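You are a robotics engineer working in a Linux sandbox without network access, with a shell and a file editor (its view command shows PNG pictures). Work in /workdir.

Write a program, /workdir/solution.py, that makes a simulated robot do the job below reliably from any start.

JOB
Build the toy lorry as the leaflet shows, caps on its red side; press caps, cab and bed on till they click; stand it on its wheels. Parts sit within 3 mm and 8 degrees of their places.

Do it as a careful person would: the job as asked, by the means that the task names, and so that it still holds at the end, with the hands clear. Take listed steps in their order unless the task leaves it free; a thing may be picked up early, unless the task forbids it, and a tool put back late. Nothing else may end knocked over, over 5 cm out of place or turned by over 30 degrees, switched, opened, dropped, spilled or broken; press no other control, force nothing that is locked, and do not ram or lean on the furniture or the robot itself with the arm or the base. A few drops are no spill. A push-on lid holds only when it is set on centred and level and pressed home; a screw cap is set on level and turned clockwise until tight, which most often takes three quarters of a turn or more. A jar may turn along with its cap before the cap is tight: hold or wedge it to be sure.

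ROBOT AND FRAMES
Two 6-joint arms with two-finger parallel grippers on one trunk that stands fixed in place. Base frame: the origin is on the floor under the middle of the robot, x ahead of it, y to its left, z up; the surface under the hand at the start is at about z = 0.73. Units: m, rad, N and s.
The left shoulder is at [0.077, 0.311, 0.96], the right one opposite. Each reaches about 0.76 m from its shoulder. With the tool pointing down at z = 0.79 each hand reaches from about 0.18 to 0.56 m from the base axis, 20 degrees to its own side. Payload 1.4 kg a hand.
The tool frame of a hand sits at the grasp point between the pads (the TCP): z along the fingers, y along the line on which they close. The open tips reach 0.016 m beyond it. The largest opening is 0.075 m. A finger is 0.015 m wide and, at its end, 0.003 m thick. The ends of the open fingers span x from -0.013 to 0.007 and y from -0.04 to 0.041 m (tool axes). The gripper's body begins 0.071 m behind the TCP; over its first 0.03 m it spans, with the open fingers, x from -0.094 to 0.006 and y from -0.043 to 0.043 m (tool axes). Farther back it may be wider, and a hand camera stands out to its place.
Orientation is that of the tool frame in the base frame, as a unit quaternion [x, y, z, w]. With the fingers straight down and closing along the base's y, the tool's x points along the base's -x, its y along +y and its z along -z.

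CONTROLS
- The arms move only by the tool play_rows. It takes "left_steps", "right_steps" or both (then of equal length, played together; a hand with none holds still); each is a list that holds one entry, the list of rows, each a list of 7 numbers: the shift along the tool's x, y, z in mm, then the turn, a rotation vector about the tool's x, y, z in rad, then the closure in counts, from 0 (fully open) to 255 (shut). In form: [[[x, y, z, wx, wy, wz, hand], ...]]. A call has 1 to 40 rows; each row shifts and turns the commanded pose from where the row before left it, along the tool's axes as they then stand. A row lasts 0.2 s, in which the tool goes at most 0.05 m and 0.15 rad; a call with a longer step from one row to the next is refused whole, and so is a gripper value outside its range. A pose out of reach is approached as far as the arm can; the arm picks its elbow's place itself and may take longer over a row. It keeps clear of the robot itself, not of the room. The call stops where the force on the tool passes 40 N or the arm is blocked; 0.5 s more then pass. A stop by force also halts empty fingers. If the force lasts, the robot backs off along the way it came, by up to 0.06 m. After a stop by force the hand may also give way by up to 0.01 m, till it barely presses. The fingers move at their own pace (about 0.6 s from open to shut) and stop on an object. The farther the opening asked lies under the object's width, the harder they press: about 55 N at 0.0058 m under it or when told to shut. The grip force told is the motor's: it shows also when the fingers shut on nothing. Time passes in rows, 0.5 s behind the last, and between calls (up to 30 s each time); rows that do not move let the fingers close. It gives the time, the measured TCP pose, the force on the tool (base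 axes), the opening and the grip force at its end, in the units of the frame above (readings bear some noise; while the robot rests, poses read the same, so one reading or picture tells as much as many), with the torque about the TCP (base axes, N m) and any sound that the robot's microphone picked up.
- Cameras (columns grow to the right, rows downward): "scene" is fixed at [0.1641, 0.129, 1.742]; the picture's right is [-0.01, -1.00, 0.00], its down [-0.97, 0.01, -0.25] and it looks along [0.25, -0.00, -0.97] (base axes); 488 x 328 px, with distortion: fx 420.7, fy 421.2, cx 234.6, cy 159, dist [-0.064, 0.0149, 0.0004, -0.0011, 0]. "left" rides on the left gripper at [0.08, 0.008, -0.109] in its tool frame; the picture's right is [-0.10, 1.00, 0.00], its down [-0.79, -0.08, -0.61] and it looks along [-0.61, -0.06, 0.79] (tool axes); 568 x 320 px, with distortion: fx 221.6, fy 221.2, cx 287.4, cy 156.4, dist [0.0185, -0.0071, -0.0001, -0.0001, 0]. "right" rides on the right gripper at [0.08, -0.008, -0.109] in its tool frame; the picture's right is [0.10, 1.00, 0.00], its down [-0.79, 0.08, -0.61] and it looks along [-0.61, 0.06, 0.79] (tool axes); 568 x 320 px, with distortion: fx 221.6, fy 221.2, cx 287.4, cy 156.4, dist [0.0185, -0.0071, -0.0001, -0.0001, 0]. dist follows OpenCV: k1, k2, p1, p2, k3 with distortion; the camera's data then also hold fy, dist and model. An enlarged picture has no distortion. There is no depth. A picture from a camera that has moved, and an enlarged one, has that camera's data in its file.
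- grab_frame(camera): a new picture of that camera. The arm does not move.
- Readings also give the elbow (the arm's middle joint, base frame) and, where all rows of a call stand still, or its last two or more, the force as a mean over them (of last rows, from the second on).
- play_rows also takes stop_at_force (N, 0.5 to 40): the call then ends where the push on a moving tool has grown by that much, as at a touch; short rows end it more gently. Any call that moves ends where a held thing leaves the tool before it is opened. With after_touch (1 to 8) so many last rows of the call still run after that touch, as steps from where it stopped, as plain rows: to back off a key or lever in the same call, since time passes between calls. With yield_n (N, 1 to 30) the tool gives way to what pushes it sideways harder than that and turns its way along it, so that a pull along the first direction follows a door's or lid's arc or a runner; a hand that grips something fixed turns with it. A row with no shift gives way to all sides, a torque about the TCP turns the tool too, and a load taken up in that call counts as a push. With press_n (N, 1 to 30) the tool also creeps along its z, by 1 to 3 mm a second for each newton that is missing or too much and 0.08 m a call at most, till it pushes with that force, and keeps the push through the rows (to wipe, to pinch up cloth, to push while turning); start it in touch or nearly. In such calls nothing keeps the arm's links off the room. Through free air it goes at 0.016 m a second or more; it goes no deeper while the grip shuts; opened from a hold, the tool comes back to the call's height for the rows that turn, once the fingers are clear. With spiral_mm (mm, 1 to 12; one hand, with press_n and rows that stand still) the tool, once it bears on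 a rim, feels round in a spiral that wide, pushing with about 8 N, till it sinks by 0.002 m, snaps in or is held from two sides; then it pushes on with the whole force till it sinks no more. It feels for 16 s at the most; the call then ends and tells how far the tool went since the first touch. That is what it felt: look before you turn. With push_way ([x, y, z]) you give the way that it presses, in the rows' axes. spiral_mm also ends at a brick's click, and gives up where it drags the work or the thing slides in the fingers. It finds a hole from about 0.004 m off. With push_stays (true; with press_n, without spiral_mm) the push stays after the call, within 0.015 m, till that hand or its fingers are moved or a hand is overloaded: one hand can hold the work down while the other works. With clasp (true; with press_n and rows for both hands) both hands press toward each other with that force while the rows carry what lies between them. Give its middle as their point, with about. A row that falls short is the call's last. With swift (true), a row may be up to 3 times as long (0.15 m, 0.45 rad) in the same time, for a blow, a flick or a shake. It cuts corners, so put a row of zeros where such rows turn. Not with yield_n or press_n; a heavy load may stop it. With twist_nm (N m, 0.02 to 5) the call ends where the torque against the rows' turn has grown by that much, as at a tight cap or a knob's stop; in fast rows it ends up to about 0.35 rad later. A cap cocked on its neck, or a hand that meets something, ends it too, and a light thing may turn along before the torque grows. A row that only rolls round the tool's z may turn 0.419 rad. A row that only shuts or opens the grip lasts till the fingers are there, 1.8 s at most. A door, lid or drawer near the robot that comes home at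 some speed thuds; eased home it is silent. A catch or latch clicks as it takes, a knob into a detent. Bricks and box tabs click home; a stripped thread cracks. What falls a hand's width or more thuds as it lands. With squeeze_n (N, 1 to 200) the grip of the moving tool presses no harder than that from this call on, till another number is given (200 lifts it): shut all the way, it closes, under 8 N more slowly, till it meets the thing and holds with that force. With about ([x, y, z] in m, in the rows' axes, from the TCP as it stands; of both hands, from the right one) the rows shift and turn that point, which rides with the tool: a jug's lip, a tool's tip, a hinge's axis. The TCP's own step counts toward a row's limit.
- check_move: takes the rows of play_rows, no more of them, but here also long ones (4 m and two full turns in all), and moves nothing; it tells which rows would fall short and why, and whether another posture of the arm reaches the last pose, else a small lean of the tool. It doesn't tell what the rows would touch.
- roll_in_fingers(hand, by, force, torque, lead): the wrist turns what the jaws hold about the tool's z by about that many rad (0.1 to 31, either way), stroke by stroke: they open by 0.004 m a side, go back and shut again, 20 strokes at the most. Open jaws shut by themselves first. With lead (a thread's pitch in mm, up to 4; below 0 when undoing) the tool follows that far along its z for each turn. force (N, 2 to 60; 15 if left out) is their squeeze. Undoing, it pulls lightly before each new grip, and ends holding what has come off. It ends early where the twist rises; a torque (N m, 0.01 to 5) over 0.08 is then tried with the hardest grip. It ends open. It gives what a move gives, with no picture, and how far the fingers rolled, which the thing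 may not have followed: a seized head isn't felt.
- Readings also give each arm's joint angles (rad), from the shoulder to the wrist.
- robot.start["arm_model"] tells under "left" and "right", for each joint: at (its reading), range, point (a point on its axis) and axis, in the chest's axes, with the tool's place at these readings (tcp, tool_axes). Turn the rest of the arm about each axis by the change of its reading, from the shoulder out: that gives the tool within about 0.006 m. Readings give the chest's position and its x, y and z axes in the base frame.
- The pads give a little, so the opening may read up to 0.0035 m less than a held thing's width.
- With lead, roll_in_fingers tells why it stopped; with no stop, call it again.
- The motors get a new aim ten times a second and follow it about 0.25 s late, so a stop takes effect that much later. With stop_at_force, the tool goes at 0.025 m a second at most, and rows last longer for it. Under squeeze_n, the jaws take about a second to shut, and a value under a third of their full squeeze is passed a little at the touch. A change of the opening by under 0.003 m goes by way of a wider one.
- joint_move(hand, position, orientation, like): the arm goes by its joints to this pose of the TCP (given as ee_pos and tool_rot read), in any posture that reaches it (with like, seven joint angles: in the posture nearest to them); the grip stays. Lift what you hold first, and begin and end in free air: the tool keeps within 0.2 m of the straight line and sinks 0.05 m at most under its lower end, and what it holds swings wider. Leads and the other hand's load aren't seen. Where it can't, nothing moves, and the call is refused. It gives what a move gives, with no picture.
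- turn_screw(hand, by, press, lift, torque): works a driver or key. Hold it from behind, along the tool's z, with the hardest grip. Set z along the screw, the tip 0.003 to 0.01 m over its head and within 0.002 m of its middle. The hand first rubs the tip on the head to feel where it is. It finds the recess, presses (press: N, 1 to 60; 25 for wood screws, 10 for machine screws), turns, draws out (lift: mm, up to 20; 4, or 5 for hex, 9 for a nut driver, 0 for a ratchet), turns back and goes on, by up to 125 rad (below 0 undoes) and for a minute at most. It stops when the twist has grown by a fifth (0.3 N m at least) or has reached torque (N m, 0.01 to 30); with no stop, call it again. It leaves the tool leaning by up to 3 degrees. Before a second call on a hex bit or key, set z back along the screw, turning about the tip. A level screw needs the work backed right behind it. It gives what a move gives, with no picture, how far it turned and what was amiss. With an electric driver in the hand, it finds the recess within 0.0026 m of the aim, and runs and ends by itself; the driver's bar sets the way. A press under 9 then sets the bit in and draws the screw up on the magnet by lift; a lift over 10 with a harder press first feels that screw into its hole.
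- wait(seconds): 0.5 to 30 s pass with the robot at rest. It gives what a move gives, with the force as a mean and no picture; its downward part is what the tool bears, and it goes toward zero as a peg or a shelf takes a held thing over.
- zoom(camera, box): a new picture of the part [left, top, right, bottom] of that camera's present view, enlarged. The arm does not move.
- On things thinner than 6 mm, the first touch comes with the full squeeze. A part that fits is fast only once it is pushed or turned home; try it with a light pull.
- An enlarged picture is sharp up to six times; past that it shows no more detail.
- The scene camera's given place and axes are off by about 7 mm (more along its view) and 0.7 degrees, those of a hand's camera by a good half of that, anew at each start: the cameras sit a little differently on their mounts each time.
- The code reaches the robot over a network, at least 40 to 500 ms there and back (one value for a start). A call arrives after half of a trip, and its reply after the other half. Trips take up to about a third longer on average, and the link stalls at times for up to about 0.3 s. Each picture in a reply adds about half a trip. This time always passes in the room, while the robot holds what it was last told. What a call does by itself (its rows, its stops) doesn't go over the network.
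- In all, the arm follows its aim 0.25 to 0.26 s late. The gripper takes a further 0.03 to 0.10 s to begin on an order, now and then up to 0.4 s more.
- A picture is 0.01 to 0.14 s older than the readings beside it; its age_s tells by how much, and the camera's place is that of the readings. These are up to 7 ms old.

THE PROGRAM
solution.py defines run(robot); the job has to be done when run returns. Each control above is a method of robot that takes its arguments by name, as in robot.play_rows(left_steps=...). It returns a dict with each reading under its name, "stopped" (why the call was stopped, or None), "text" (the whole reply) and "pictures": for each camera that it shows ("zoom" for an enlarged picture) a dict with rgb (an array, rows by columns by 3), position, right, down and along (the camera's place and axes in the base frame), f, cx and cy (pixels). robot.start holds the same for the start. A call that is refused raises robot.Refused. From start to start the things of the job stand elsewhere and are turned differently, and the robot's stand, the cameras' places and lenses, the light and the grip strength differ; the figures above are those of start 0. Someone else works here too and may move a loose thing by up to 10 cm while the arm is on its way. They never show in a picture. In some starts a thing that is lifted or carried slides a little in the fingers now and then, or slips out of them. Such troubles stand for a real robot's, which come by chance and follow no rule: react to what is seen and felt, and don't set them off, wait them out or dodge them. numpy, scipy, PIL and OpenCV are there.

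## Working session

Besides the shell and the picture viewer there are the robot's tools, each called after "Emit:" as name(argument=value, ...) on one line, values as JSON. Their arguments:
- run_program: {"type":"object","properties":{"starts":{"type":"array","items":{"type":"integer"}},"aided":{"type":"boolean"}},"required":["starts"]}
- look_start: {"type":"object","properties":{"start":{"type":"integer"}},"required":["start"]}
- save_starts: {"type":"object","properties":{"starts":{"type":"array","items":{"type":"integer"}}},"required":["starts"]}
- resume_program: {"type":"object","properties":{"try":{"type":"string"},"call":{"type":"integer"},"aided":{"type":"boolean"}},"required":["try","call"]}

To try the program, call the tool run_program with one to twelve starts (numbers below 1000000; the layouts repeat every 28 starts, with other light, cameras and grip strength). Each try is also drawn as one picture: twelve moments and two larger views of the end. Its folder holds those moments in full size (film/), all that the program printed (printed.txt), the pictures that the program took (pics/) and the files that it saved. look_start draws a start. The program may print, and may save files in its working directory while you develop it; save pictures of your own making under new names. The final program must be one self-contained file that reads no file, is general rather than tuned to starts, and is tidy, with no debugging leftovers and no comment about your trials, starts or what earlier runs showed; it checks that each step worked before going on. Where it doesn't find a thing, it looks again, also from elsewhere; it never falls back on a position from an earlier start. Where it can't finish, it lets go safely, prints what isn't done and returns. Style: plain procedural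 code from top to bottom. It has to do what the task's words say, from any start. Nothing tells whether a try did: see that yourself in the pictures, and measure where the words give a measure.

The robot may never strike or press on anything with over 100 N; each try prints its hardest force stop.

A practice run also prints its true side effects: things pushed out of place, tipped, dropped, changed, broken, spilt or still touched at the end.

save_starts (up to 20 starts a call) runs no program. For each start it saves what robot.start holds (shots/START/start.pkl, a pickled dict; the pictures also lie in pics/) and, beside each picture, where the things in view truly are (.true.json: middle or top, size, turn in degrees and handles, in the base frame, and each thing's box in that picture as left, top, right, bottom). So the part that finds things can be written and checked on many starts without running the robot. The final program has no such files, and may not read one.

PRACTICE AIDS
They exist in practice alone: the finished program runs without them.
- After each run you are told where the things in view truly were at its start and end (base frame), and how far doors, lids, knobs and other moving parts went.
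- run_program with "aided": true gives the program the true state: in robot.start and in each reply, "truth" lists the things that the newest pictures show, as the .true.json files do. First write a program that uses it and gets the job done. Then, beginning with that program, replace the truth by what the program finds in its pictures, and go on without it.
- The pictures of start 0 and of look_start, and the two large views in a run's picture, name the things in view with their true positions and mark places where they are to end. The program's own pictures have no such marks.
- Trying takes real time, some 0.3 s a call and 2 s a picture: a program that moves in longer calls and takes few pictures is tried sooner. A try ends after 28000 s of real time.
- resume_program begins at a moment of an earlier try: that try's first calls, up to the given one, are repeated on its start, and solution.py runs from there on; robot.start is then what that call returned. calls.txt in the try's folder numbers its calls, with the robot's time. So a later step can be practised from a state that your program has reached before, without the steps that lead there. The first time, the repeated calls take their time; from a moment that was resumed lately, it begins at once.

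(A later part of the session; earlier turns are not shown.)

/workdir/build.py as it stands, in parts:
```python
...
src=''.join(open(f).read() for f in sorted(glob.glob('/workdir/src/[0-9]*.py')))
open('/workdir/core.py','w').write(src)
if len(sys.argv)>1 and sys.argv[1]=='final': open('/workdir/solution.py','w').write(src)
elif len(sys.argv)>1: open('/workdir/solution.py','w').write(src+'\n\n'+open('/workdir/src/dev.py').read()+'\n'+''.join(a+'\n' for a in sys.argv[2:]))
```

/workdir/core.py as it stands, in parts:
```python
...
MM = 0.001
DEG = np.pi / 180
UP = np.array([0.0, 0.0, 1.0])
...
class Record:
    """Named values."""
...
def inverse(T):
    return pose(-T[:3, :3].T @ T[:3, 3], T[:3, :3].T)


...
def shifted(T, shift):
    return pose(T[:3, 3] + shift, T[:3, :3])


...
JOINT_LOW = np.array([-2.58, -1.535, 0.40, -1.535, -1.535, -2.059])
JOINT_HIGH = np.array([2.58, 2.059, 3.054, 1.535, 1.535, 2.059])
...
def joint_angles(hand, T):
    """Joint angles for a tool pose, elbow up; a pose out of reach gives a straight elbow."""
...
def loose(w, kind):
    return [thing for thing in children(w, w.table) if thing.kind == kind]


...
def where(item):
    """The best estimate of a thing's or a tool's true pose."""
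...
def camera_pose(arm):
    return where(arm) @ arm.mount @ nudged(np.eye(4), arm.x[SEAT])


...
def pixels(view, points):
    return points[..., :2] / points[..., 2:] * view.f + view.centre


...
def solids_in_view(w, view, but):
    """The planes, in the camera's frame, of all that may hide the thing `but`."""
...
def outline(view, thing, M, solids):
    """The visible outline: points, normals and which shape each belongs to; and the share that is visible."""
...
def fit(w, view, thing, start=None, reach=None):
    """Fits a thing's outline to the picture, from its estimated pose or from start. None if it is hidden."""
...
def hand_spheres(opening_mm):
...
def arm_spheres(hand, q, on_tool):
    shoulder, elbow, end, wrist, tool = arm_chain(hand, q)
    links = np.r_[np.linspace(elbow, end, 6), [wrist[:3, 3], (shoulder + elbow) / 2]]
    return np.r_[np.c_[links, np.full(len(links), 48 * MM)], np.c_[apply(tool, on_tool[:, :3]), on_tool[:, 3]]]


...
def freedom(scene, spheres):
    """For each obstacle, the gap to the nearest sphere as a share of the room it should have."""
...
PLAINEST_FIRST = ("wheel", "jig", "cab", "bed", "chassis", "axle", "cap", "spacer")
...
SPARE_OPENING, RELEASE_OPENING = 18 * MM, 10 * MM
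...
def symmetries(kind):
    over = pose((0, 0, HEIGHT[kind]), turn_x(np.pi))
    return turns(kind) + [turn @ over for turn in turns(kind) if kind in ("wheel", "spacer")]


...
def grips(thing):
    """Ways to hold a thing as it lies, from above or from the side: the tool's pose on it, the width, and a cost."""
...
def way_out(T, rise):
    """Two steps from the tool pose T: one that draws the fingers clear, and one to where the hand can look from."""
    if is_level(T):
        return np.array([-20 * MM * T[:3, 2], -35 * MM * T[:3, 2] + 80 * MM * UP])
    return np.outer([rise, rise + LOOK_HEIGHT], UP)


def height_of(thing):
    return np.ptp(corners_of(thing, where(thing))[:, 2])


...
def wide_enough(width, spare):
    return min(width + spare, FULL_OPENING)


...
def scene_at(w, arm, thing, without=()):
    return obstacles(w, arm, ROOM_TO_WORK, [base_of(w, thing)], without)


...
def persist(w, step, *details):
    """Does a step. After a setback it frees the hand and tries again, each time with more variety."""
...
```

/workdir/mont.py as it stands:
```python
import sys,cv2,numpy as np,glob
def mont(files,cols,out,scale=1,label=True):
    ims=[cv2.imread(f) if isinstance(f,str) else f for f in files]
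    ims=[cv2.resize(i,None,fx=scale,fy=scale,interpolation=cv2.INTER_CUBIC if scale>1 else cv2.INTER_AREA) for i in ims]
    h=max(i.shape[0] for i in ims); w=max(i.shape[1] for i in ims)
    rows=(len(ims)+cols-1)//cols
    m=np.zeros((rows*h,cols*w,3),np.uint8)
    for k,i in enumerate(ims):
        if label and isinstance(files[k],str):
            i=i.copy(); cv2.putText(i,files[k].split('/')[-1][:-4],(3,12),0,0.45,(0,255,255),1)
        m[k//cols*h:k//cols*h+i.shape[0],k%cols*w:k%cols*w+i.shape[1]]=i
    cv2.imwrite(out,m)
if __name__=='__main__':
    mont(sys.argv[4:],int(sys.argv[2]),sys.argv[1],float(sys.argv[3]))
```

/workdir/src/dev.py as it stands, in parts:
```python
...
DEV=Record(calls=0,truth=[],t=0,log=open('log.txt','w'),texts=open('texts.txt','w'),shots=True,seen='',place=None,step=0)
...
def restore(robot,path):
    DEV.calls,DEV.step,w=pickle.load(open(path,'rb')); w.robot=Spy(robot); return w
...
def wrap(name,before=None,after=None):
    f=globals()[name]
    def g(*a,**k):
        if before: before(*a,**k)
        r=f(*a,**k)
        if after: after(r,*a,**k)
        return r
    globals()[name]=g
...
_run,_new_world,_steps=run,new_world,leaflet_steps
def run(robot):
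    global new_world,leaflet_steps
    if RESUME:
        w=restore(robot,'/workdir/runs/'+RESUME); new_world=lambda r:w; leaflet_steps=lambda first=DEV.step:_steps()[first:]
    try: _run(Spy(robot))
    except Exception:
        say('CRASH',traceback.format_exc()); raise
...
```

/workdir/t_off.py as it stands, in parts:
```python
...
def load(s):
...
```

View /workdir/v/a.png

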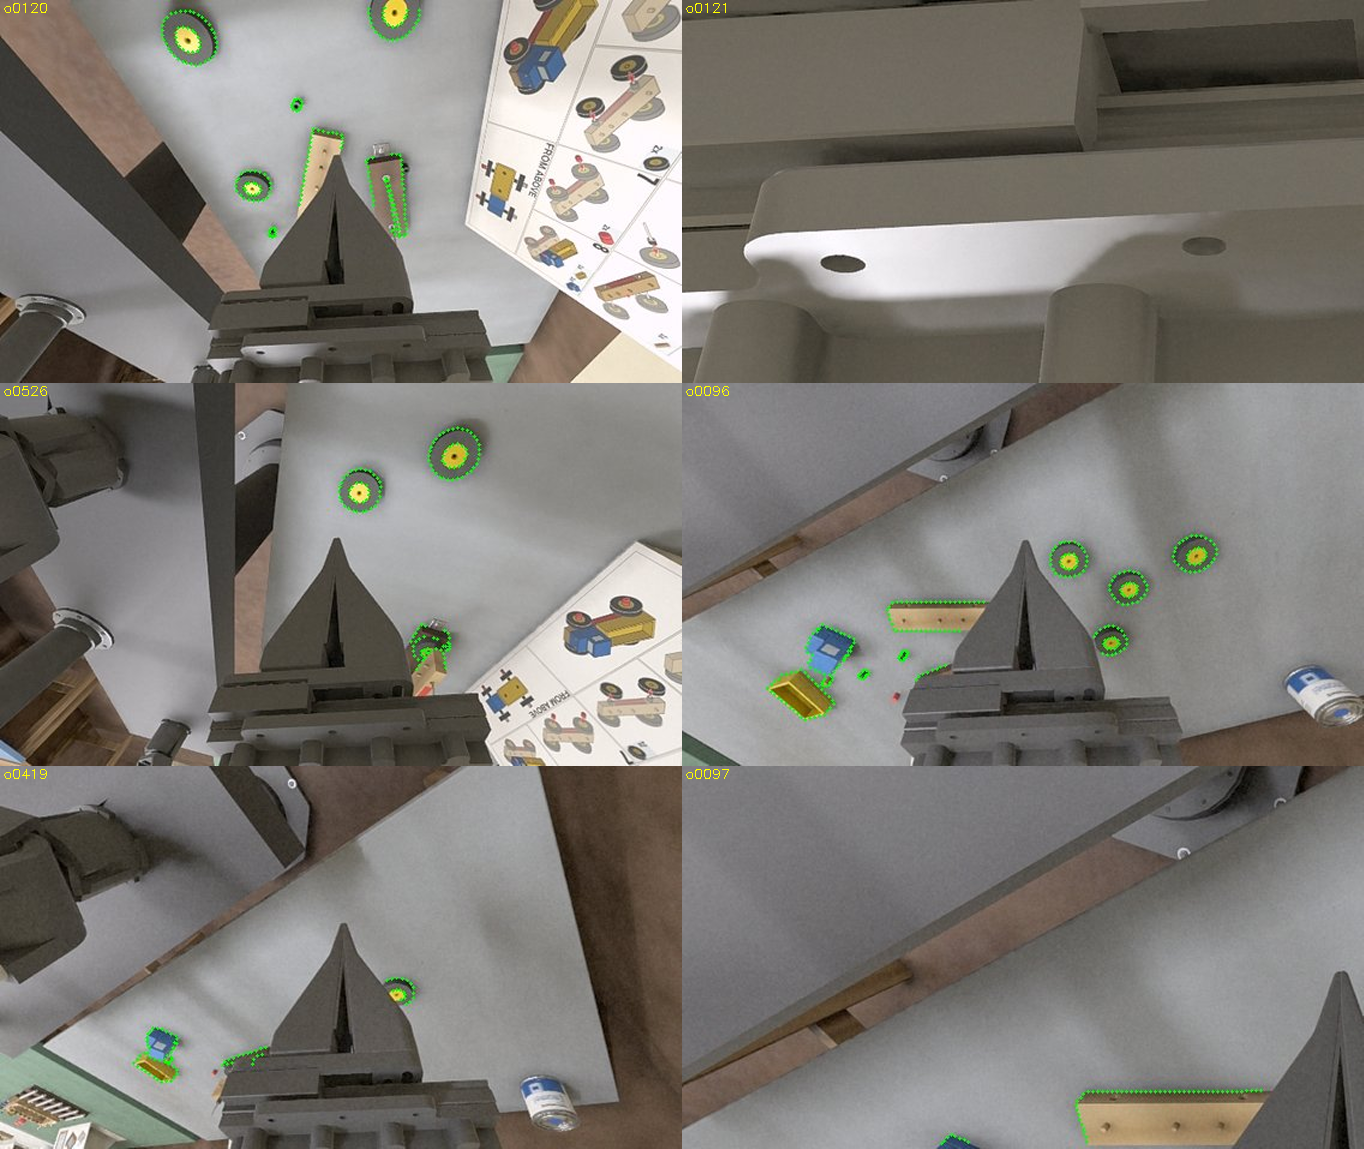

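```bash
cd /workdir && echo == 6; awk '/STEP 1 /,/STEP 2 /' runs/021_start6/log.txt | cut -c1-170; echo == 2; grep -B12 -A12 slipped runs/021_start2/log.txt | cut -c1-170;  awk '/STEP 15/,0' runs/021_start2/log.txt | cut -c1-170 | head -14; echo == 7;  awk '/STEP 12/,0' runs/021_start7/log.txt | cut -c1-170 | head -20; echo == 10; grep -B10 -A22 slipped runs/021_start10/log.txt | cut -c1-170; grep -B8 -A8 'SETBACK stopped' runs/021_start10/log.txt | cut -c1-170
```

```text
== 6
 121   206 STEP 1 bring_near cpu 30
 121   206 MOVE cost inf  cpu 5
 121   206 STEP 2 fit_on_axle wheel 0 0.0 cpu 39
== 2
 179   237  look_for spacer True [ 0.2  0.3 14. ] whe+0.90/1.1 axl+0.90/0.4 spa+0.80/1.3
 179   237 STEP 6 fit_chassis 0.028 cpu 39
 179   237 MOVE cost 19.0 ('chassis', 'jig') cpu 0
 179   237 PICK chassis left [424.6 -28.7 730. ] up [-0.  0.  1.] dir 109.0 gripcost 0.0 w44
 183   248  at lean 10 q [-44.  57.  57.  54.   6.  30.] | whe+0.71/1.5 cab+0.71/0.9 cha+1.00/0.6 jig+1.00/1.1 axl+0.94/0.9 cap+1.00/1.0 cap+1.00/1.1 spa+0.93/0.4 spa+1.0
 186   251  in h25 miss [ 0.  -1.1  1. ]  | whe-0.56/1.2 cha+1.00/0.7 jig+1.00/1.2
 188   252  in h5 miss [ 0.5  0.4 -0.6]  | cha+1.00/0.4 jig+1.00/1.2
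 189   254  settled 1 [-0.1 -0.5 -0.5]
 190   254  settled 0 [0.5 0.  0.6]
 193   257  held 43.6 [-0.3  0.  -0.6] [ 0.  -0.2 -0.1] (0.98, 0.9, 0.59)
 193   257 PUT chassis on jig
 194   260 STOPPED stopped in row 7 (left hand): the held thing left the tool; the commanded pose is now the measured one
 194   260 SETBACK the chassis has slipped out of the fingers
 197   264 NOTICED chassis [401.9  -9.3   0. ] [-0.  0.  1.] 1 (1.0, 0.52, 1.0)
 197   264 NOTICED spacer [549.7 248.5   0. ] [ 0. -0.  1.] 1 (0.75, 0.02, 0.67)
 198   264 SEARCHED chassis 1 calls 4 cab13(312,-214) jig42(551,-76) whe18(400,203) bed30(602,-255) whe27(568,240) lea0(706,2 up[-0.  1.  0.]) cap13(517,-255) cap13(463,-
 198   264 MOVE cost 18.2 ('chassis', 'jig') cpu 0
 198   264 PICK chassis left [401.9  -9.3 730. ] up [-0.  0.  1.] dir 15.0 gripcost 0.0 w44
 201   272  at lean 10 q [-44.  49.  72.  49.   8.  42.] | whe+0.69/1.9 whe+0.95/0.7 cab+0.89/0.5 jig+0.97/1.2 axl+0.96/0.1 cap+1.00/0.7 spa+0.88/0.4 spa+0.79/0.4 spa+1.0
 204   274  in h25 miss [-0.8  0.2 -0.3]  | cha+1.00/1.2
 206   276  in h5 miss [ 1.   0.2 -0.8]  | cha+1.00/0.9
 207   278  settled 1 [ 1.  -0.2  0.9]
 208   278  settled 0 [1.1 0.3 1.2]
 211   281  held 43.6 [ 0.8  0.  -1.4] [ 0.   0.  -0.1] (0.99, 1.28, 0.57)
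 211   281 PUT chassis on jig
 519   644 STEP 15 fit_on_deck bed cpu 91
 519   644 MOVE cost 2.6 ('bed', 'chassis') cpu 0
 519   644 PICK bed right [ 601.8 -254.9  729.8] up [0. 0. 1.] dir 0 gripcost 0.0 w54
 522   651  at lean 30 q [ 7. 61. 48. 58. 25. 59.] | bed+0.94/1.1
 523   651 SETBACK the bed is not where it was
 524   653  push 0 F [-2.9  0.4 -0.3] at 
 532   662 NOTICED bed [ 601.6 -254.3   -0. ] [-0. -0.  1.] 1 (0.95, 0.54, 1.0)
 533   662 SEARCHED bed 1 calls 7 jig60(551,-76) lea0(706,2 up[-0.  1.  0.]) cha73(402,0) bed2(602,-255)
 533   662 MOVE cost 2.8 ('bed', 'chassis') cpu 0
 533   662 PICK bed right [ 602.  -254.9  730. ] up [-0. -0.  1.] dir 0 gripcost 0.0 w54
 536   667  at lean 30 q [ 7. 61. 48. 57. 25. 60.] | bed+0.94/0.9
 537   667 SETBACK the bed is not where it was
 538   669  push 0 F [-1.9 -0.2 -0.2] at 
 546   679 NOTICED bed [ 601.8 -253.9   -0. ] [ 0. -0.  1.] 1 (0.88, 0.1, 1.0)
== 7
 347   477 STEP 12 fit_on_axle cap 1 0.1015 cpu 71
 347   477 MOVE cost 8.5 ('cap', 'axle') cpu 0
 347   477 PICK cap right [679.8  26.2 730.1] up [0. 0. 1.] dir 0 gripcost 0.0 w12
 350   481  at lean 54 q [26. 76. 37. 11. -4. -4.] | cap+1.00/0.6
 353   485  in h15 miss [-1.5 -0.2 -1.1]  | 
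 355   487  in h5 miss [0.1 0.3 2.9]  | 
 355   487  settled 0 [ 0.1  0.3 -2.1]
 356   487 SETBACK the cap does not show between the fingers
 357   489  push 0 F [ 3.3  1.9 -0.2] at 
 371   516 NOTICED cap [679.8  26.6  -0. ] [0. 0. 1.] 1 (1.0, 0.01, 1.0)
 371   516 NOTICED spacer [417.9 -46.4   0. ] [0. 0. 1.] 1 (0.88, 0.01, 0.67)
 372   516 SEARCHED cap 1 calls 13 cab36(402,-84) bed70(610,-47) jig40(516,116) lea0(587,247 up[-0.  1.  0.]) cap2(679,26) spa1(418,-46)
 372   516 MOVE cost 8.9 ('cap', 'axle') cpu 0
 372   516 PICK cap right [679.4  26.  730. ] up [0. 0. 1.] dir 0 gripcost 0.0 w12
 375   523  at lean 54 q [27. 77. 36. 11. -4. -4.] | cap+1.00/0.5
 378   527  in h15 miss [3.6 2.3 6.7]  | 
 380   528  in h5 miss [-1.3 -1.7 -1.9]  | 
 381   530  settled 1 [-1.   0.2 -1.4]
 382   530 SETBACK the cap does not show between the fingers
 383   532  push 0 F [-1.5  0.1  0.3] at 
== 10
 188   218 MOVE cost 18.9 ('chassis', 'jig') cpu 0
 188   218 PICK chassis left [368.9 -48.9 730. ] up [-0. -0.  1.] dir 45.0 gripcost 0.0 w44
 192   228  at lean 20 q [-48.  42.  86.  30.  10.  18.] | whe+0.94/1.6 whe+0.91/1.7 cab+0.64/0.4 cha+0.98/0.5 jig+1.00/2.0 axl+0.94/0.5 spa+1.00/0.3 spa+1.00/0.2
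 195   231  in h25 miss [-0.2  0.1 -0.8]  | cha+0.99/1.1
 197   232  in h5 miss [0.4 0.3 0.4]  | cab+1.00/0.4 cha+0.98/1.4
 201   236  settled 4 [ 3.8 -3.6  1.5]
 203   237  settled 1 [-0.6  2.   0.1]
 206   240  held 43.3 [ 2.7  0.  -0.6] [ 0.   0.3 -0. ] (0.99, 1.26, 0.59)
 206   240 PUT chassis on jig
 207   242 STOPPED stopped in row 6 (left hand): the held thing left the tool; the commanded pose is now the measured one
 207   242 SETBACK the chassis has slipped out of the fingers
 211   251 NOTICED bed [ 326.4 -452.3   -0. ] [ 0. -0.  1.] 13 (0.92, 0.28, 1.0)
 211   251 NOTICED chassis [363.3 -49.4  -0. ] [0. 0. 1.] 1 (1.0, 0.28, 1.0)
 216   261 SEARCHED chassis 1 calls 9 cab21(443,-252) jig38(546,-76) whe13(338,298) whe19(587,327) lea0(701,-191 up[-0.  1.  0.]) cap14(490,-152) cap7(510,-373) spa11(430
 216   261 MOVE cost 18.5 ('chassis', 'jig') cpu 0
 216   261 PICK chassis left [363.  -49.2 730. ] up [0. 0. 1.] dir 15.0 gripcost 0.0 w44
 219   266  at lean 20 q [-49.  39.  89.  28.   9.  15.] | whe+0.89/1.8 whe+0.94/1.4 cab+0.61/0.3 jig+1.00/1.6 axl+0.95/1.0 spa+1.00/0.4 cha+0.96/1.2
 222   268  in h25 miss [ 1.8 -2.8  2.9]  | cha+0.99/1.3
 224   270  in h5 miss [-2.4  3.5 -2.7]  | cha+1.00/0.8
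 225   271  settled 1 [0.5 0.4 0.8]
 226   271  settled 0 [0.3 0.1 0.4]
 229   274  held 43.7 [-0.9  0.  -1.3] [ 0.  -0.3 -0. ] (0.97, 0.84, 0.63)
 229   274 PUT chassis on jig
 231   279  at lean 90 q [-51.  55.  99. -68. -28.  87.] | whe+0.95/1.3 axl+0.97/0.3 axl+0.92/0.7 cap+1.00/1.3 spa+0.91/0.4 cha+0.96/0.4
 234   280  in h106 miss [ 0.1 -0.3  2.5]  err[-0.9  1.3  0.4] tilt89/0 | whe+0.94/0.4 axl+0.97/0.1 axl+0.91/0.6 spa+0.76/1.8 spa+0.94/0.4 cha+0.86/0.4
 238   283  in h89 miss [-0.5 -0.3  0.2]  err[-1.3  0.4 -0.2] tilt90/0 | whe+0.97/0.4 whe-0.60/1.2 axl+0.88/0.5 spa+0.82/0.8 spa+1.00/0.4 cha+0.79/0.2
 238   283  settled 0 [-0.5 -0.3 -0.8]
 239   285  height 67.7 of 84.0 side [-0.2 -0.6] F [-0.7  0.4 -0.1]
 241   288  push 0 F [-0.1 -0.1  0. ] at [-0.5 -7.2 67.6]
 244   292  look_for chassis True [ 0.2 -8.9 68.1] whe+0.96/1.1 whe-0.54/1.6 jig+0.96/2.2 axl+0.96/0.7 spa+1.00/0.5 cha+0.84/1.9
 244   292 STEP 7 fit_on_axle spacer 0 0.07200000000000001 cpu 48
 244   292 MOVE cost 3.0 ('spacer', 'axle') cpu 1
 244   292 PICK spacer right [400.  158.2 730. ] up [-0. -0.  1.] dir 0 gripcost 0.0 w11
 447   502  in h15 miss [ 0.6 -1.4 -2.3]  err[ 1.6 -0.6 -0.3] tilt2/0 | whe+0.98/1.3 cap-0.62/1.2
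 451   504  in h15 miss [-1.5 -1.5 -5.3]  err[ 1.7 -0.5 -0.2] tilt2/0 | whe+1.00/1.2 cap-0.59/0.9
 455   507 SLID cap [ 1.2  0.3  0.2  0.  11.3 -0.1] 0.60/1.4 -> 0.72/1.5
 455   507  in h15 miss [-3.5 -2.4 -2.4]  err[ 2.6  0.1 -1. ] tilt2/0 | whe+0.99/1.1 cap+0.72/1.5
 457   509  settled 2 [ 0.8 -0.1  0.9]
 458   510  height 0.2 of 10.5 side [2.1 2.3] F [-0.1 -0.3  1.9]
 459   512  push 7 F [-0.1  0.7  8. ] at [ 1.2  0.  98.2]
 460   514 STOPPED stopped in row 6 (right hand): the arm was blocked; the commanded pose is now the measured one
 460   514 SETBACK stopped in row 6 (right hand): the arm was blocked; the commanded pose is now the measured one
 461   515  push 0 F [ 0.5 -0.9  1.3] at [  3.6  -3.5 103.2]
 462   517 PUT cap on table
 465   520  at lean 54 q [ 57.  52.  90. -15.  -2.  -2.] | cap+0.89/0.6
 468   521  in h32 miss [-0.1 -0.7  2.2]  | cap+0.62/1.6
 470   523  in h10 miss [-0.9 -0.4 -2.5]  | cap+0.58/1.5
 472   525  push 0 F [ 0.5  0.7 -0.1] at [375.1 227.3   2.8]
 474   528 MOVE cost 4.0 ('cap', 'axle') cpu 0
 474   528 PICK cap right [375. 225. 730.] up [0. 0. 1.] dir 0 gripcost 0.0 w12
```

```bash
cd /workdir && python3 mont.py v/a.png 3 0.9 runs/021_start2/o0522.jpg runs/021_start2/o0523.jpg runs/021_start1/o0349.jpg runs/021_start7/o0351.jpg runs/021_start7/o0353.jpg runs/021_start7/o0356.jpg runs/021_start10/o0447.jpg runs/021_start10/o0455.jpg runs/021_start1/o0348.jpg; awk '$1>=420 && $1<=447' runs/021_start10/log.txt | cut -c1-170; grep -A22 '^460 ' runs/021_start10/texts.txt | cut -c1-200 | grep -E 'right|stopped'; grep '^459 ' runs/021_start10/moves.txt
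```

```text
 421   478 STEP 12 fit_on_axle cap 1 0.1015 cpu 80
 421   478 MOVE cost 6.2 ('cap', 'axle') cpu 1
 421   478 PICK cap right [ 489.8 -151.1  730.1] up [0. 0. 1.] dir 0 gripcost 0.0 w12
 424   483  at lean 45 q [ 18.  28. 126. -18.   3.   2.] | whe+1.00/0.5 whe+0.90/1.0 jig+0.98/1.3 whe+0.95/1.6 whe+0.95/0.9 cap+1.00/1.3 cap+1.00/1.2 cha+0.96/1.0 cap-0.0
 427   485  in h15 miss [1.2 1.4 2.8]  | cap+0.82/1.0
 429   487  in h5 miss [-0.4 -2.2 -1.4]  | cap+0.81/0.6
 430   488  settled 1 [ 0.  -0.5  0.3]
 435   492  settled 4 [ 0.7 -0.8  0.4]
 438   494  held 10.9 [-1.6 -0.   0.5] [-0.   0.3  0. ] (0.88, 0.66, 0.56)
 438   494 PUT cap on axle
 440   497 SLID cap [-0.1 -0.1  1.8  0.   6.6 -0. ] 0.70/0.1 -> 0.90/0.8
 440   497  at lean 45 q [28. 34. 85. 16. -2. -3.] | whe+0.90/1.8 cap+0.90/0.8 cha+0.96/0.5
 443   499 SLID cap [ -0.5  -0.1  -1.1  -0.  -11.3  -0.1] 0.75/0.7 -> 0.97/1.2
 443   499  in h32 miss [4.5 4.3 8.8]  err[ 1.4 -0.3  0.2] tilt8/0 | whe+0.77/2.0 cap+0.97/1.2
 447   502  in h15 miss [ 0.6 -1.4 -2.3]  err[ 1.6 -0.6 -0.3] tilt2/0 | whe+0.98/1.3 cap-0.62/1.2
right_ee_pos: [0.5456, -0.0367, 0.8716]
right_tool_rot: [-0.24, 0.848, 0.125, 0.456]
right_contact_force: [0.2, -0.3, -0.3]
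right_moment: [0.06, -0.05, -0.02]
right_width: 0.0109
right_grip_force: 55.5
right_joint angles: [0.485, 0.586, 0.0, 1.808, -0.237, 1.522, -0.04]
right_elbow: [0.2069, -0.2231, 1.18]
right joints allow a turn about the tool's z of: [2.094, -1.92]
stopped in row 6 (right hand): the arm was blocked; the commanded pose is now the measured one
459 0 7 1 0.48915 0.58501 1.81152 -0.23346 -0.03679 -0.04661 0.48886 0.60629 1.825 -0.24551 -0.03953 -0.05901 0.48915 0.63218 1.84578 -0.10739 -0.03498 -0.04693 0.48915 0.63218 1.84578 -0.10739 -0.03498 -0.04693 0.48609 0.58772 1.81119 -0.22013 -0.04517 -0.04381 -0.1 0.7 8.0
```

View /workdir/v/a.png

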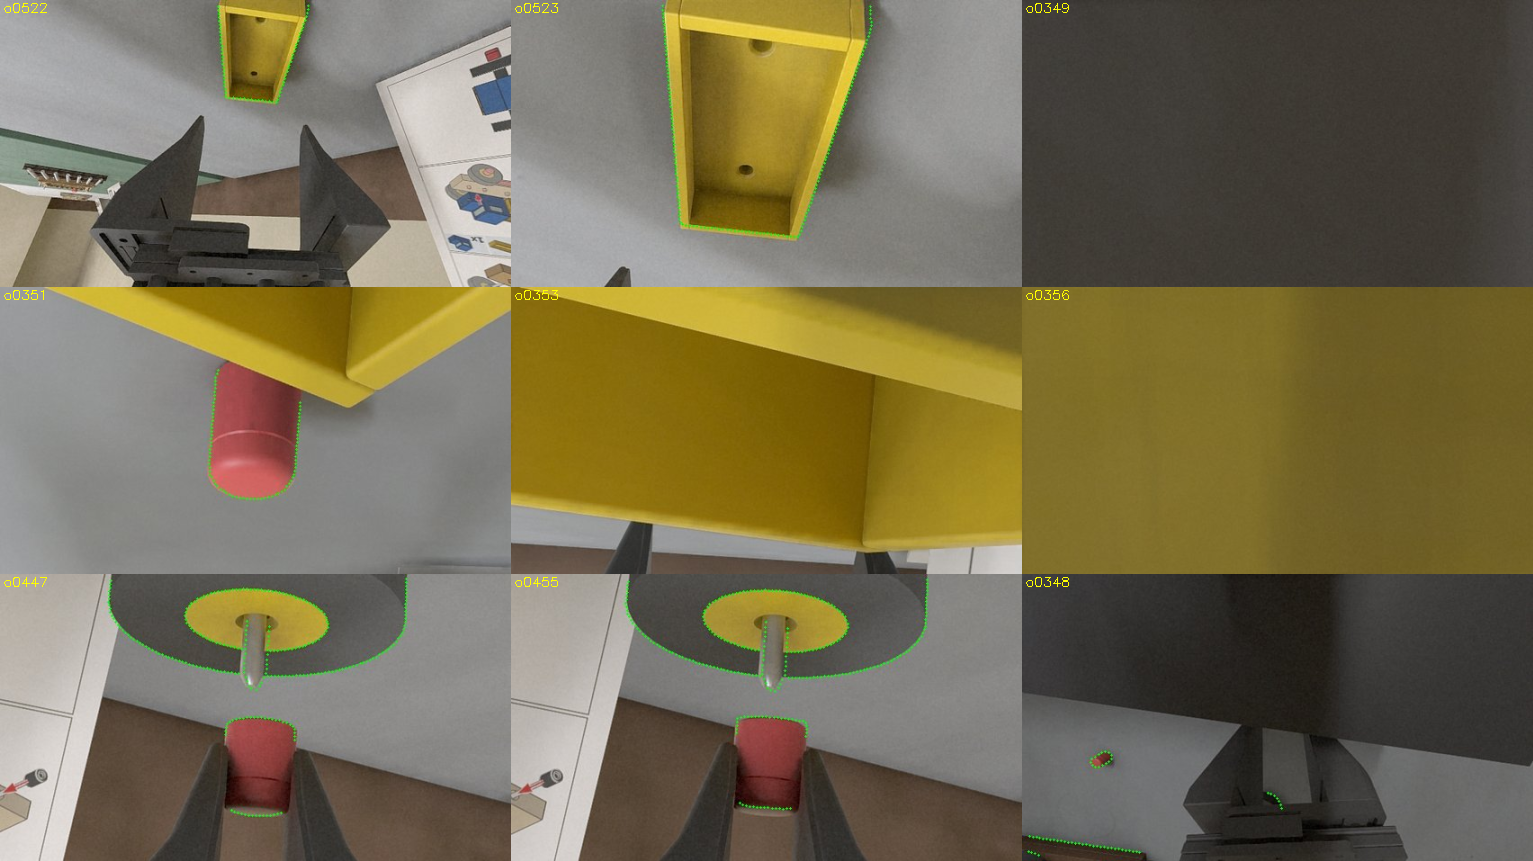

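```bash
cd /workdir && cat runs/021_start2/pics/010_zoom.json; ls runs/021_start2/pics | grep json | sort -n | sed -n 1,12p | tr '\n' ' '; head -12 runs/021_start2/calls.txt; head -24 runs/021_start2/texts.txt | cut -c1-150; cat t_off.py | head -30
```

```text
000_left.json 000_right.json 000_scene.json 002_left.json 003_right.json 007_zoom.json 008_zoom.json 012_zoom.json 013_zoom.json 016_zoom.json 019_zoom.json 021_zoom.json 1 2.8 s wait
2 3.0 s grab_frame
3 3.2 s grab_frame
4 5.2 s play_rows
5 6.8 s play_rows
6 7.0 s zoom
7 7.3 s zoom
8 9.2 s play_rows
9 10.9 s play_rows
10 11.1 s zoom
11 11.3 s zoom
12 13.2 s play_rows
1 wait {'seconds': 2} t: 2.8
left_ee_pos: [0.3833, 0.4349, 0.946]
left_tool_rot: [-0.001, 1.0, 0.007, -0.003]
left_contact_force: [0.7, 0.6, 0.3]
left_mean force: [0.04, -0.11, 0.06]
left_moment: [0.0, -0.03, -0.04]
left_width: 0.0749
left_grip_force: 0.0
left_joint angles: [-0.346, 0.469, 0.0, 1.379, 1.295, 1.587, -0.344]
left_elbow: [0.1911, 0.3471, 1.195]
right_ee_pos: [0.2846, -0.2728, 1.0248]
right_tool_rot: [0.0, 1.0, 0.003, 0.0]
right_contact_force: [-0.6, 0.8, -0.4]
right_mean force: [0.23, -0.04, -0.03]
right_moment: [0.02, 0.03, -0.01]
right_width: 0.0749
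right_grip_force: 0.2
right_joint angles: [0.096, 0.003, 0.0, 1.644, 1.494, 1.564, 0.096]
right_elbow: [0.081, -0.2977, 1.224]
chest position: [-0.0, 0.0, 0.96]
chest axes: [[1.0, 0.0, 0.0], [0.0, 1.0, 0.0], [0.0, 0.0, 1.0]]
2 grab_frame {'camera': 'left'} taken
3 grab_frame {'camera': 'right'} taken
4 play_rows {} t: 5.2
from core import *
import core,pickle,sys,json,glob,time
from mont import mont
from t_dim import draw,NAMES
np.set_printoptions(precision=3,suppress=True,linewidth=200)
STARTS=[0,1,2,3,5,6,7,8,10,11,13]
def load(s):
    log=pickle.load(open(glob.glob(f'runs/01[23]_start{s}/log.pkl')[0],'rb'))
    w=Record(things=[],arms={},P=np.zeros((48,48)))
    for k,h in enumerate(HANDS):
        w.arms[h]=Record(kind='arm',hand=h,x=np.zeros(24),rows=np.arange(24)+24*k,q=PARKED*[OUTWARD[h],1,1,1,1,1],mount=[l for l in log if l['h']==h][0]['mount'],gains=np.ones(3),opening=0.0)
    start_filter(w); w.table=add_thing(w,'table',None,pose((0,0,.73)),spread(0,0)); add_thing(w,'stand',None,np.eye(4),spread(0,0))
    views=[];tips=[]
    for h in HANDS:
        L=[l for l in log if l['h']==h]; arm=w.arms[h]
        mk=lambda l:Record(arm=arm,q=l['q'],rgb=(l['rgb']*arm.gains).astype(np.float32),f=l['f'],centre=l['centre'],opening=l['opening'])
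        balance_colours(mk(L[1])); tips.append(mk(L[0])); views+=[mk(l) for l in L[1:]]
    return w,tips,views
def truth(s):
    T={}
    for f in glob.glob(f'shots/{s}/pics/*.true.json'):
        for t in json.load(open(f))['things']: T[tuple(t['centre'])]=t
    return list(T.values())cat: runs/021_start2/pics/010_zoom.json: No such file or directory
```

```bash
cd /workdir && cat runs/021_start2/pics/012_zoom.json; cat > t_replay.py <<'E'
"""replay(run_dir, upto_call): restores the last dumped state before that call and replays the recorded replies."""
import sys,os,re,json,glob,ast,types,pickle
os.makedirs('/workdir/v/rp',exist_ok=True); os.chdir('/workdir/v/rp')
src=open('/workdir/core.py').read()+'\n'+open('/workdir/src/dev.py').read()
exec(compile(src,'/workdir/v/dev_all.py','exec'),globals()); open('/workdir/v/dev_all.py','w').write(src)
sys.path.insert(0,'/workdir'); from mont import mont
class Stop(BaseException): pass
class Replay:
    start=None
    class Refused(Exception): pass
    def __init__(s,d,upto):
        s.d=d; s.upto=upto; s.T={}
        for m in re.finditer(r'^(\d+) (\w+) (\{.*?\}) (.*?)(?=^\d+ \w+ \{|\Z)',open(d+'/texts.txt').read(),re.S|re.M): s.T[int(m[1])]=(m[2],m[4])
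        s.names={int(l.split()[0]):l.split()[3] for l in open(d+'/calls.txt')}
    def __getattr__(s,name):
        def call(**k):
            n=DEV.calls
            if n>s.upto: raise Stop()
            if s.names[n]!=name: print('DIVERGED at',n,name,s.names[n]); raise Stop()
            if name in('zoom','grab_frame'):
                cam='zoom' if name=='zoom' else k['camera']; f='%s/pics/%03d_%s'%(s.d,n+(name=='zoom'),cam)
                j=json.load(open(f+'.json')); j['rgb']=cv2.imread(f+'.png')[:,:,::-1]
                return dict(text='',stopped=None,pictures={cam:j})
            text=s.T[n][1]; r=dict(text=text,stopped=None)
            for l in text.splitlines():
                if l.startswith('stopped'): r['stopped']=l
                elif ': ' in l:
                    a,b=l.split(': ',1)
                    try: r[a]=ast.literal_eval(b)
                    except Exception: pass
            return r
        return call
LAST=Record()
def _keep(v,w,arm,about=None): LAST.view=v; LAST.w=w; LAST.before=pickle.dumps((v,Record(**{**w.__dict__,'robot':None}))); 
wrap('picture',after=_keep)
def state_at(run,call,quiet=True):
    """(view, w) as they were right after picture `call` was taken."""
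    d='/workdir/runs/'+run; fs=[f for f in sorted(glob.glob(d+'/w*.pkl')) if int(f[-8:-4])<call]
    if not quiet: DEV.log=sys.stdout
    w=restore(Replay(d,call),fs[-1])
    try:
        for st in _steps()[DEV.step:]: persist(w,*st[1:])
    except Stop: pass
    return pickle.loads(LAST.before)
def show(w,view,name,fits=()):
    im=np.clip(255*(np.clip(view.rgb[:,:,::-1],0,255)/255)**0.7,0,255).astype(np.uint8).copy(); C=camera_pose(view.arm)
    for t,T,col in [(t,where(t),(0,255,0)) for t in w.things if t.kind in PLAINEST_FIRST]+[(t,T,(255,0,255)) for t,T in fits]:
        p,n,k,sh=outline(view,t,inverse(C)@T,solids_in_view(w,view,t))
        for u in pixels(view,p): cv2.circle(im,tuple(int(x) for x in np.rint(u)),1,col,-1)
    cv2.imwrite('/workdir/v/'+name,im)
def brief(f): return f and 'sup %.2f sur %.1f share %.2f n %d con %.2f'%(f.support,f.surprise,f.share,f.count,f.contrast)
E
cat > /tmp/a.py <<'E'
exec(open('/workdir/t_replay.py').read())
view,w=state_at('021_start2',523,False)
bed=loose(w,'bed')[0]; f=fit(w,view,bed); print(brief(f)); show(w,view,'a.png',[(bed,f.pose)])
E
OMP_NUM_THREADS=1 python3 /tmp/a.py
```

```text
{"position": [0.2073, -0.3426, 1.0941], "right": [0.0984, 0.9948, 0.027], "down": [0.883, -0.0998, 0.4586], "along": [0.459, -0.0213, -0.8882], "f": 222.1, "cx": 287.2, "cy": 155.7, "age_s": 0.1} 519     0 STEP 15 fit_on_deck bed cpu 0
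 519     0 MOVE cost 2.6 ('bed', 'chassis') cpu 0
 519     0 PICK bed right [ 601.8 -254.9  729.8] up [0. 0. 1.] dir 0 gripcost 0.0 w54Traceback (most recent call last):
  File "/tmp/a.py", line 2, in <module>
    view,w=state_at('021_start2',523,False)
           ~~~~~~~~^^^^^^^^^^^^^^^^^^^^^^^^
  File "<string>", line 42, in state_at
  File "/workdir/v/dev_all.py", line 1912, in g
    r=f(*a,**k)
  File "/workdir/v/dev_all.py", line 1848, in persist
    step(w, *details)
    ~~~~^^^^^^^^^^^^^
  File "/workdir/v/dev_all.py", line 1820, in fit_on_deck
    fit_part(w, place_on_deck(kind, stand_lorry(w)))
    ~~~~~~~~^^^^^^^^^^^^^^^^^^^^^^^^^^^^^^^^^^^^^^^^
  File "/workdir/v/dev_all.py", line 1766, in fit_part
    carry_out(w, move)
    ~~~~~~~~~^^^^^^^^^
  File "/workdir/v/dev_all.py", line 1719, in carry_out
    pick(w, move.arm, move.thing, move.grip)
    ~~~~^^^^^^^^^^^^^^^^^^^^^^^^^^^^^^^^^^^^
  File "/workdir/v/dev_all.py", line 1912, in g
    r=f(*a,**k)
  File "/workdir/v/dev_all.py", line 1604, in pick
    stand_off(w, arm, shifted(aim(), far))
    ~~~~~~~~~^^^^^^^^^^^^^^^^^^^^^^^^^^^^^
  File "/workdir/v/dev_all.py", line 1912, in g
    r=f(*a,**k)
  File "/workdir/v/dev_all.py", line 1545, in stand_off
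    notice(w, picture(w, arm))
              ~~~~~~~^^^^^^^^
  File "/workdir/v/dev_all.py", line 1912, in g
    r=f(*a,**k)
  File "/workdir/v/dev_all.py", line 1912, in g
    r=f(*a,**k)
  File "/workdir/v/dev_all.py", line 882, in picture
    reply = w.robot.zoom(camera=arm.hand, box=box)
  File "/workdir/v/dev_all.py", line 1895, in call
    r=getattr(s.r,name)(**k); DEV.t=r.get('t',DEV.t)
  File "<string>", line 22, in call
FileNotFoundError: [Errno 2] No such file or directory: '/workdir/runs/021_start2/pics/523_zoom.json'
```

```bash
cd /workdir && python3 - <<'E'
s=open('t_replay.py').read()
s=s.replace("""f='%s/pics/%03d_%s'%(s.d,n+(name=='zoom'),cam)""","f=s.pics[n]")
s=s.replace("""    def __getattr__(s,name):""","""        fs=sorted([f[:-5] for f in glob.glob(d+'/pics/*.json') if '/000_' not in f and 'true' not in f],key=lambda f:int(f.split('/')[-1].split('_')[0]))
        s.pics=dict(zip([n for n in sorted(s.names) if s.names[n] in('zoom','grab_frame')],fs))
    def __getattr__(s,name):""")
open('t_replay.py','w').write(s)
E
OMP_NUM_THREADS=1 python3 /tmp/a.py
```

```text
 519     0 STEP 15 fit_on_deck bed cpu 0
 519     0 MOVE cost 2.6 ('bed', 'chassis') cpu 0
 519     0 PICK bed right [ 601.8 -254.9  729.8] up [0. 0. 1.] dir 0 gripcost 0.0 w54
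 522   651  at lean 30 q [ 7. 61. 48. 58. 25. 59.] | bed+0.94/1.1
 523   651 SETBACK the bed is not where it was
Setback: the bed is not where it was.
sup 1.00 sur 6.9 share 0.68 n 163 con 0.75
```

```bash
cd /workdir && cat >> t_replay.py <<'E'
def state(run,call):
    return pickle.load(open('/workdir/runs/%s/w%04d.pkl'%(run,call),'rb'))[2]
def why(w,thing,top=6):
    rows=[]
    for arm in w.arms.values():
        sc=scene_at(w,arm,thing)
        for g in grips(thing):
            for turn in symmetries(thing.kind):
                T0=where(thing)
                if T0[2,:3]@turn[:3,:3]@T0[2,:3]<0.97: continue
                T=T0@turn@g.T; res=[]
                on=hand_spheres(round(wide_enough(g.width,SPARE_OPENING)/MM))
                for h in [0*UP,*way_out(T,height_of(thing))]:
                    Th=shifted(T,h); q=joint_angles(arm.hand,Th); room=np.minimum(q-JOINT_LOW,JOINT_HIGH-q)-[0,0,0,0,.12,0]
                    fr=freedom(sc,arm_spheres(arm.hand,q,on)); res.append((room.min()-9*(q[2]<0.25),room.argmin(),fr.min(),fr.argmin(),q))
                bad=sum(max(0.03-r[0],0)*10+max(0.35-r[2],0)*0.3 for r in res)
                rows.append((bad,arm.hand,g.cost,g.width,np.round(T[:3,2],2).tolist(),np.round(T[:2,0],1).tolist(),[(round(float(r[0]),2),int(r[1]),round(float(r[2]),2),sc.poses[r[3]][:3,3].round(2).tolist()) for r in res]))
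    for r in sorted(rows,key=lambda r:r[0])[:top]: print('%.2f %s c%.0f w%.3f'%r[:4],*r[4:])
E
cat > /tmp/a.py <<'E'
exec(open('/workdir/t_replay.py').read())
w=state('021_start6',121)
t=min(loose(w,'spacer'),key=lambda t:t.seen); why(w,t)
E
OMP_NUM_THREADS=1 python3 /tmp/a.py; grep -c NOTICED runs/021_start5/log.txt; grep 'NOTICED spacer' runs/021_start5/log.txt | head -5;  grep 'NOTICED spacer' runs/021_start[1-7]/log.txt runs/021_start10/log.txt | cut -c1-120 | awk 'NR%2==0' | head -30
```

```text
0.14 left c0 w0.011 [0.17, -0.0, -0.98] [-1.0, -0.0] [(0.22, 2, 0.01, [0.5, 0.01, 0.74]), (0.19, 2, 0.22, [0.5, 0.01, 0.74]), (0.07, 2, 1.36, [0.5, 0.07, 0.8])]
0.14 left c0 w0.011 [0.17, -0.0, -0.98] [-1.0, -0.0] [(0.22, 2, 0.01, [0.5, 0.01, 0.74]), (0.19, 2, 0.22, [0.5, 0.01, 0.74]), (0.07, 2, 1.36, [0.5, 0.07, 0.8])]
0.31 left c0 w0.011 [0.17, 0.04, -0.98] [-1.0, -0.3] [(0.22, 2, -0.25, [0.5, 0.01, 0.74]), (0.2, 2, -0.09, [0.5, 0.01, 0.74]), (0.08, 2, 1.35, [0.5, 0.07, 0.8])]
0.31 left c0 w0.011 [0.17, 0.04, -0.98] [-1.0, -0.3] [(0.22, 2, -0.25, [0.5, 0.01, 0.74]), (0.2, 2, -0.09, [0.5, 0.01, 0.74]), (0.08, 2, 1.35, [0.5, 0.07, 0.8])]
0.32 left c0 w0.011 [0.17, -0.04, -0.98] [-1.0, 0.3] [(0.21, 2, -0.27, [0.5, 0.01, 0.74]), (0.19, 2, -0.1, [0.5, 0.01, 0.74]), (0.07, 2, 1.04, [0.5, 0.07, 0.8])]
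0.32 left c0 w0.011 [0.17, -0.04, -0.98] [-1.0, 0.3] [(0.21, 2, -0.27, [0.5, 0.01, 0.74]), (0.19, 2, -0.1, [0.5, 0.01, 0.74]), (0.07, 2, 1.04, [0.5, 0.07, 0.8])]
6
  96   161 NOTICED spacer [ 365.8 -197.     0. ] [-0. -0.  1.] 1 (0.92, 0.02, 1.0)
 143   235 NOTICED spacer [534.   26.7  -0. ] [-0. -0.  1.] 1 (1.0, 0.05, 0.64)
 419   664 NOTICED spacer [ 173.6 -354.3    0. ] [ 0. -0.  1.] 1 (0.78, 0.07, 0.75)
 495   818 NOTICED spacer [ 361.7 -193.     0. ] [-0. -0.  1.] 1 (0.75, 0.01, 0.67)
 511   852 NOTICED spacer [ 366.9 -204.8    0. ] [0. 0. 1.] 1 (0.75, 0.01, 0.67)
runs/021_start1/log.txt: 137   219 NOTICED spacer [180.7 344.5  -0. ] [ 0. -0.  1.] 1 (1.0, 0.03, 1.0)
runs/021_start1/log.txt: 366   495 NOTICED spacer [178.4 349.8  -0. ] [ 0. -0.  1.] 1 (1.0, 0.02, 1.0)
runs/021_start1/log.txt: 396   529 NOTICED spacer [178.6 350.1  -0. ] [-0. -0.  1.] 1 (1.0, 0.02, 1.0)
runs/021_start1/log.txt: 418   554 NOTICED spacer [178.8 349.6  -0. ] [ 0. -0.  1.] 1 (1.0, 0.02, 1.0)
runs/021_start2/log.txt: 197   264 NOTICED spacer [549.7 248.5   0. ] [ 0. -0.  1.] 1 (0.75, 0.02, 0.67)
runs/021_start5/log.txt: 143   235 NOTICED spacer [534.   26.7  -0. ] [-0. -0.  1.] 1 (1.0, 0.05, 0.64)
runs/021_start5/log.txt: 495   818 NOTICED spacer [ 361.7 -193.     0. ] [-0. -0.  1.] 1 (0.75, 0.01, 0.67)
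runs/021_start5/log.txt: 527   887 NOTICED spacer [ 366.7 -203.9    0. ] [-0. -0.  1.] 1 (0.75, 0.01, 0.67)
runs/021_start6/log.txt: 253   390 NOTICED spacer [280.9 -26.4  -0. ] [-0. -0.  1.] 29 (1.0, 0.51, 0.67)
runs/021_start7/log.txt: 371   516 NOTICED spacer [417.9 -46.4   0. ] [0. 0. 1.] 1 (0.88, 0.01, 0.67)
runs/021_start10/log.txt: 248   306 NOTICED spacer [589.8 300.2  -0. ] [-0.  0.  1.] 1 (0.78, 0.07, 0.75)
```

```bash
cd /workdir && cat > /tmp/a.py <<'E'
exec(open('/workdir/t_replay.py').read())
w=state('021_start6',121)
t=min(loose(w,'spacer'),key=lambda t:t.seen)
g0=grips; grips=lambda t:[g for g in g0(t) if g.cost>0]
why(w,t,8)
print([(round(np.arccos(-g.T[2,2])/DEG),(g.T[:3,3]*1000).round(1).tolist()) for g in grips(t)][:12])
E
OMP_NUM_THREADS=1 python3 /tmp/a.py
```

```text
0.35 left c8 w0.011 [0.17, -0.0, -0.98] [-1.0, -0.0] [(0.3, 2, -0.35, [0.5, 0.01, 0.74]), (0.28, 2, -0.11, [0.5, 0.01, 0.74]), (0.19, 2, 1.1, [0.5, 0.07, 0.8])]
0.37 left c8 w0.011 [0.34, -0.0, -0.94] [-0.9, -0.0] [(0.68, 2, -0.27, [0.5, 0.07, 0.8]), (0.67, 2, -0.27, [0.5, 0.07, 0.8]), (0.62, 2, 0.68, [0.5, 0.07, 0.8])]
0.39 left c8 w0.011 [0.12, 0.12, -0.98] [-0.7, -0.7] [(0.2, 2, -0.49, [0.5, 0.01, 0.74]), (0.17, 2, -0.11, [0.5, 0.01, 0.74]), (0.04, 2, 1.19, [0.5, 0.07, 0.8])]
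0.41 left c8 w0.011 [0.17, 0.04, -0.98] [-1.0, -0.3] [(0.29, 2, -0.58, [0.5, 0.01, 0.74]), (0.27, 2, -0.11, [0.5, 0.01, 0.74]), (0.18, 2, 1.07, [0.5, 0.07, 0.8])]
0.42 left c8 w0.011 [0.33, 0.09, -0.94] [-0.9, -0.2] [(0.62, 2, -0.35, [0.5, 0.07, 0.8]), (0.61, 2, -0.35, [0.5, 0.07, 0.8]), (0.56, 2, 0.64, [0.5, 0.07, 0.8])]
0.43 left c8 w0.011 [0.17, -0.04, -0.98] [-1.0, 0.3] [(0.31, 2, -0.6, [0.5, 0.01, 0.74]), (0.29, 2, -0.15, [0.5, 0.07, 0.8]), (0.2, 2, 0.67, [0.5, 0.07, 0.8])]
0.43 left c8 w0.011 [0.09, 0.15, -0.98] [-0.5, -0.9] [(0.23, 2, -0.64, [0.5, 0.01, 0.74]), (0.21, 2, -0.11, [0.5, 0.01, 0.74]), (0.09, 2, 0.63, [0.5, 0.07, 0.8])]
0.44 left c8 w0.011 [0.3, 0.17, -0.94] [-0.8, -0.5] [(0.54, 2, -0.38, [0.5, 0.07, 0.8]), (0.53, 2, -0.38, [0.5, 0.07, 0.8]), (0.47, 2, 0.63, [0.5, 0.07, 0.8])]
[(60, [14.5, 0.0, 14.7]), (50, [13.7, 0.0, 16.5]), (40, [12.7, 0.0, 17.9]), (30, [11.4, 0.0, 18.8]), (20, [9.9, 0.0, 19.2]), (10, [8.3, 0.0, 19.1]), (0, [6.6, 0.0, 18.5]), (10, [4.8, 0.0, 19.5]), (20, [3.1, 0.0, 19.9]), (30, [1.4, 0.0, 19.9]), (40, [-0.2, 0.0, 19.3]), (50, [-1.6, 0.0, 18.1])]
```

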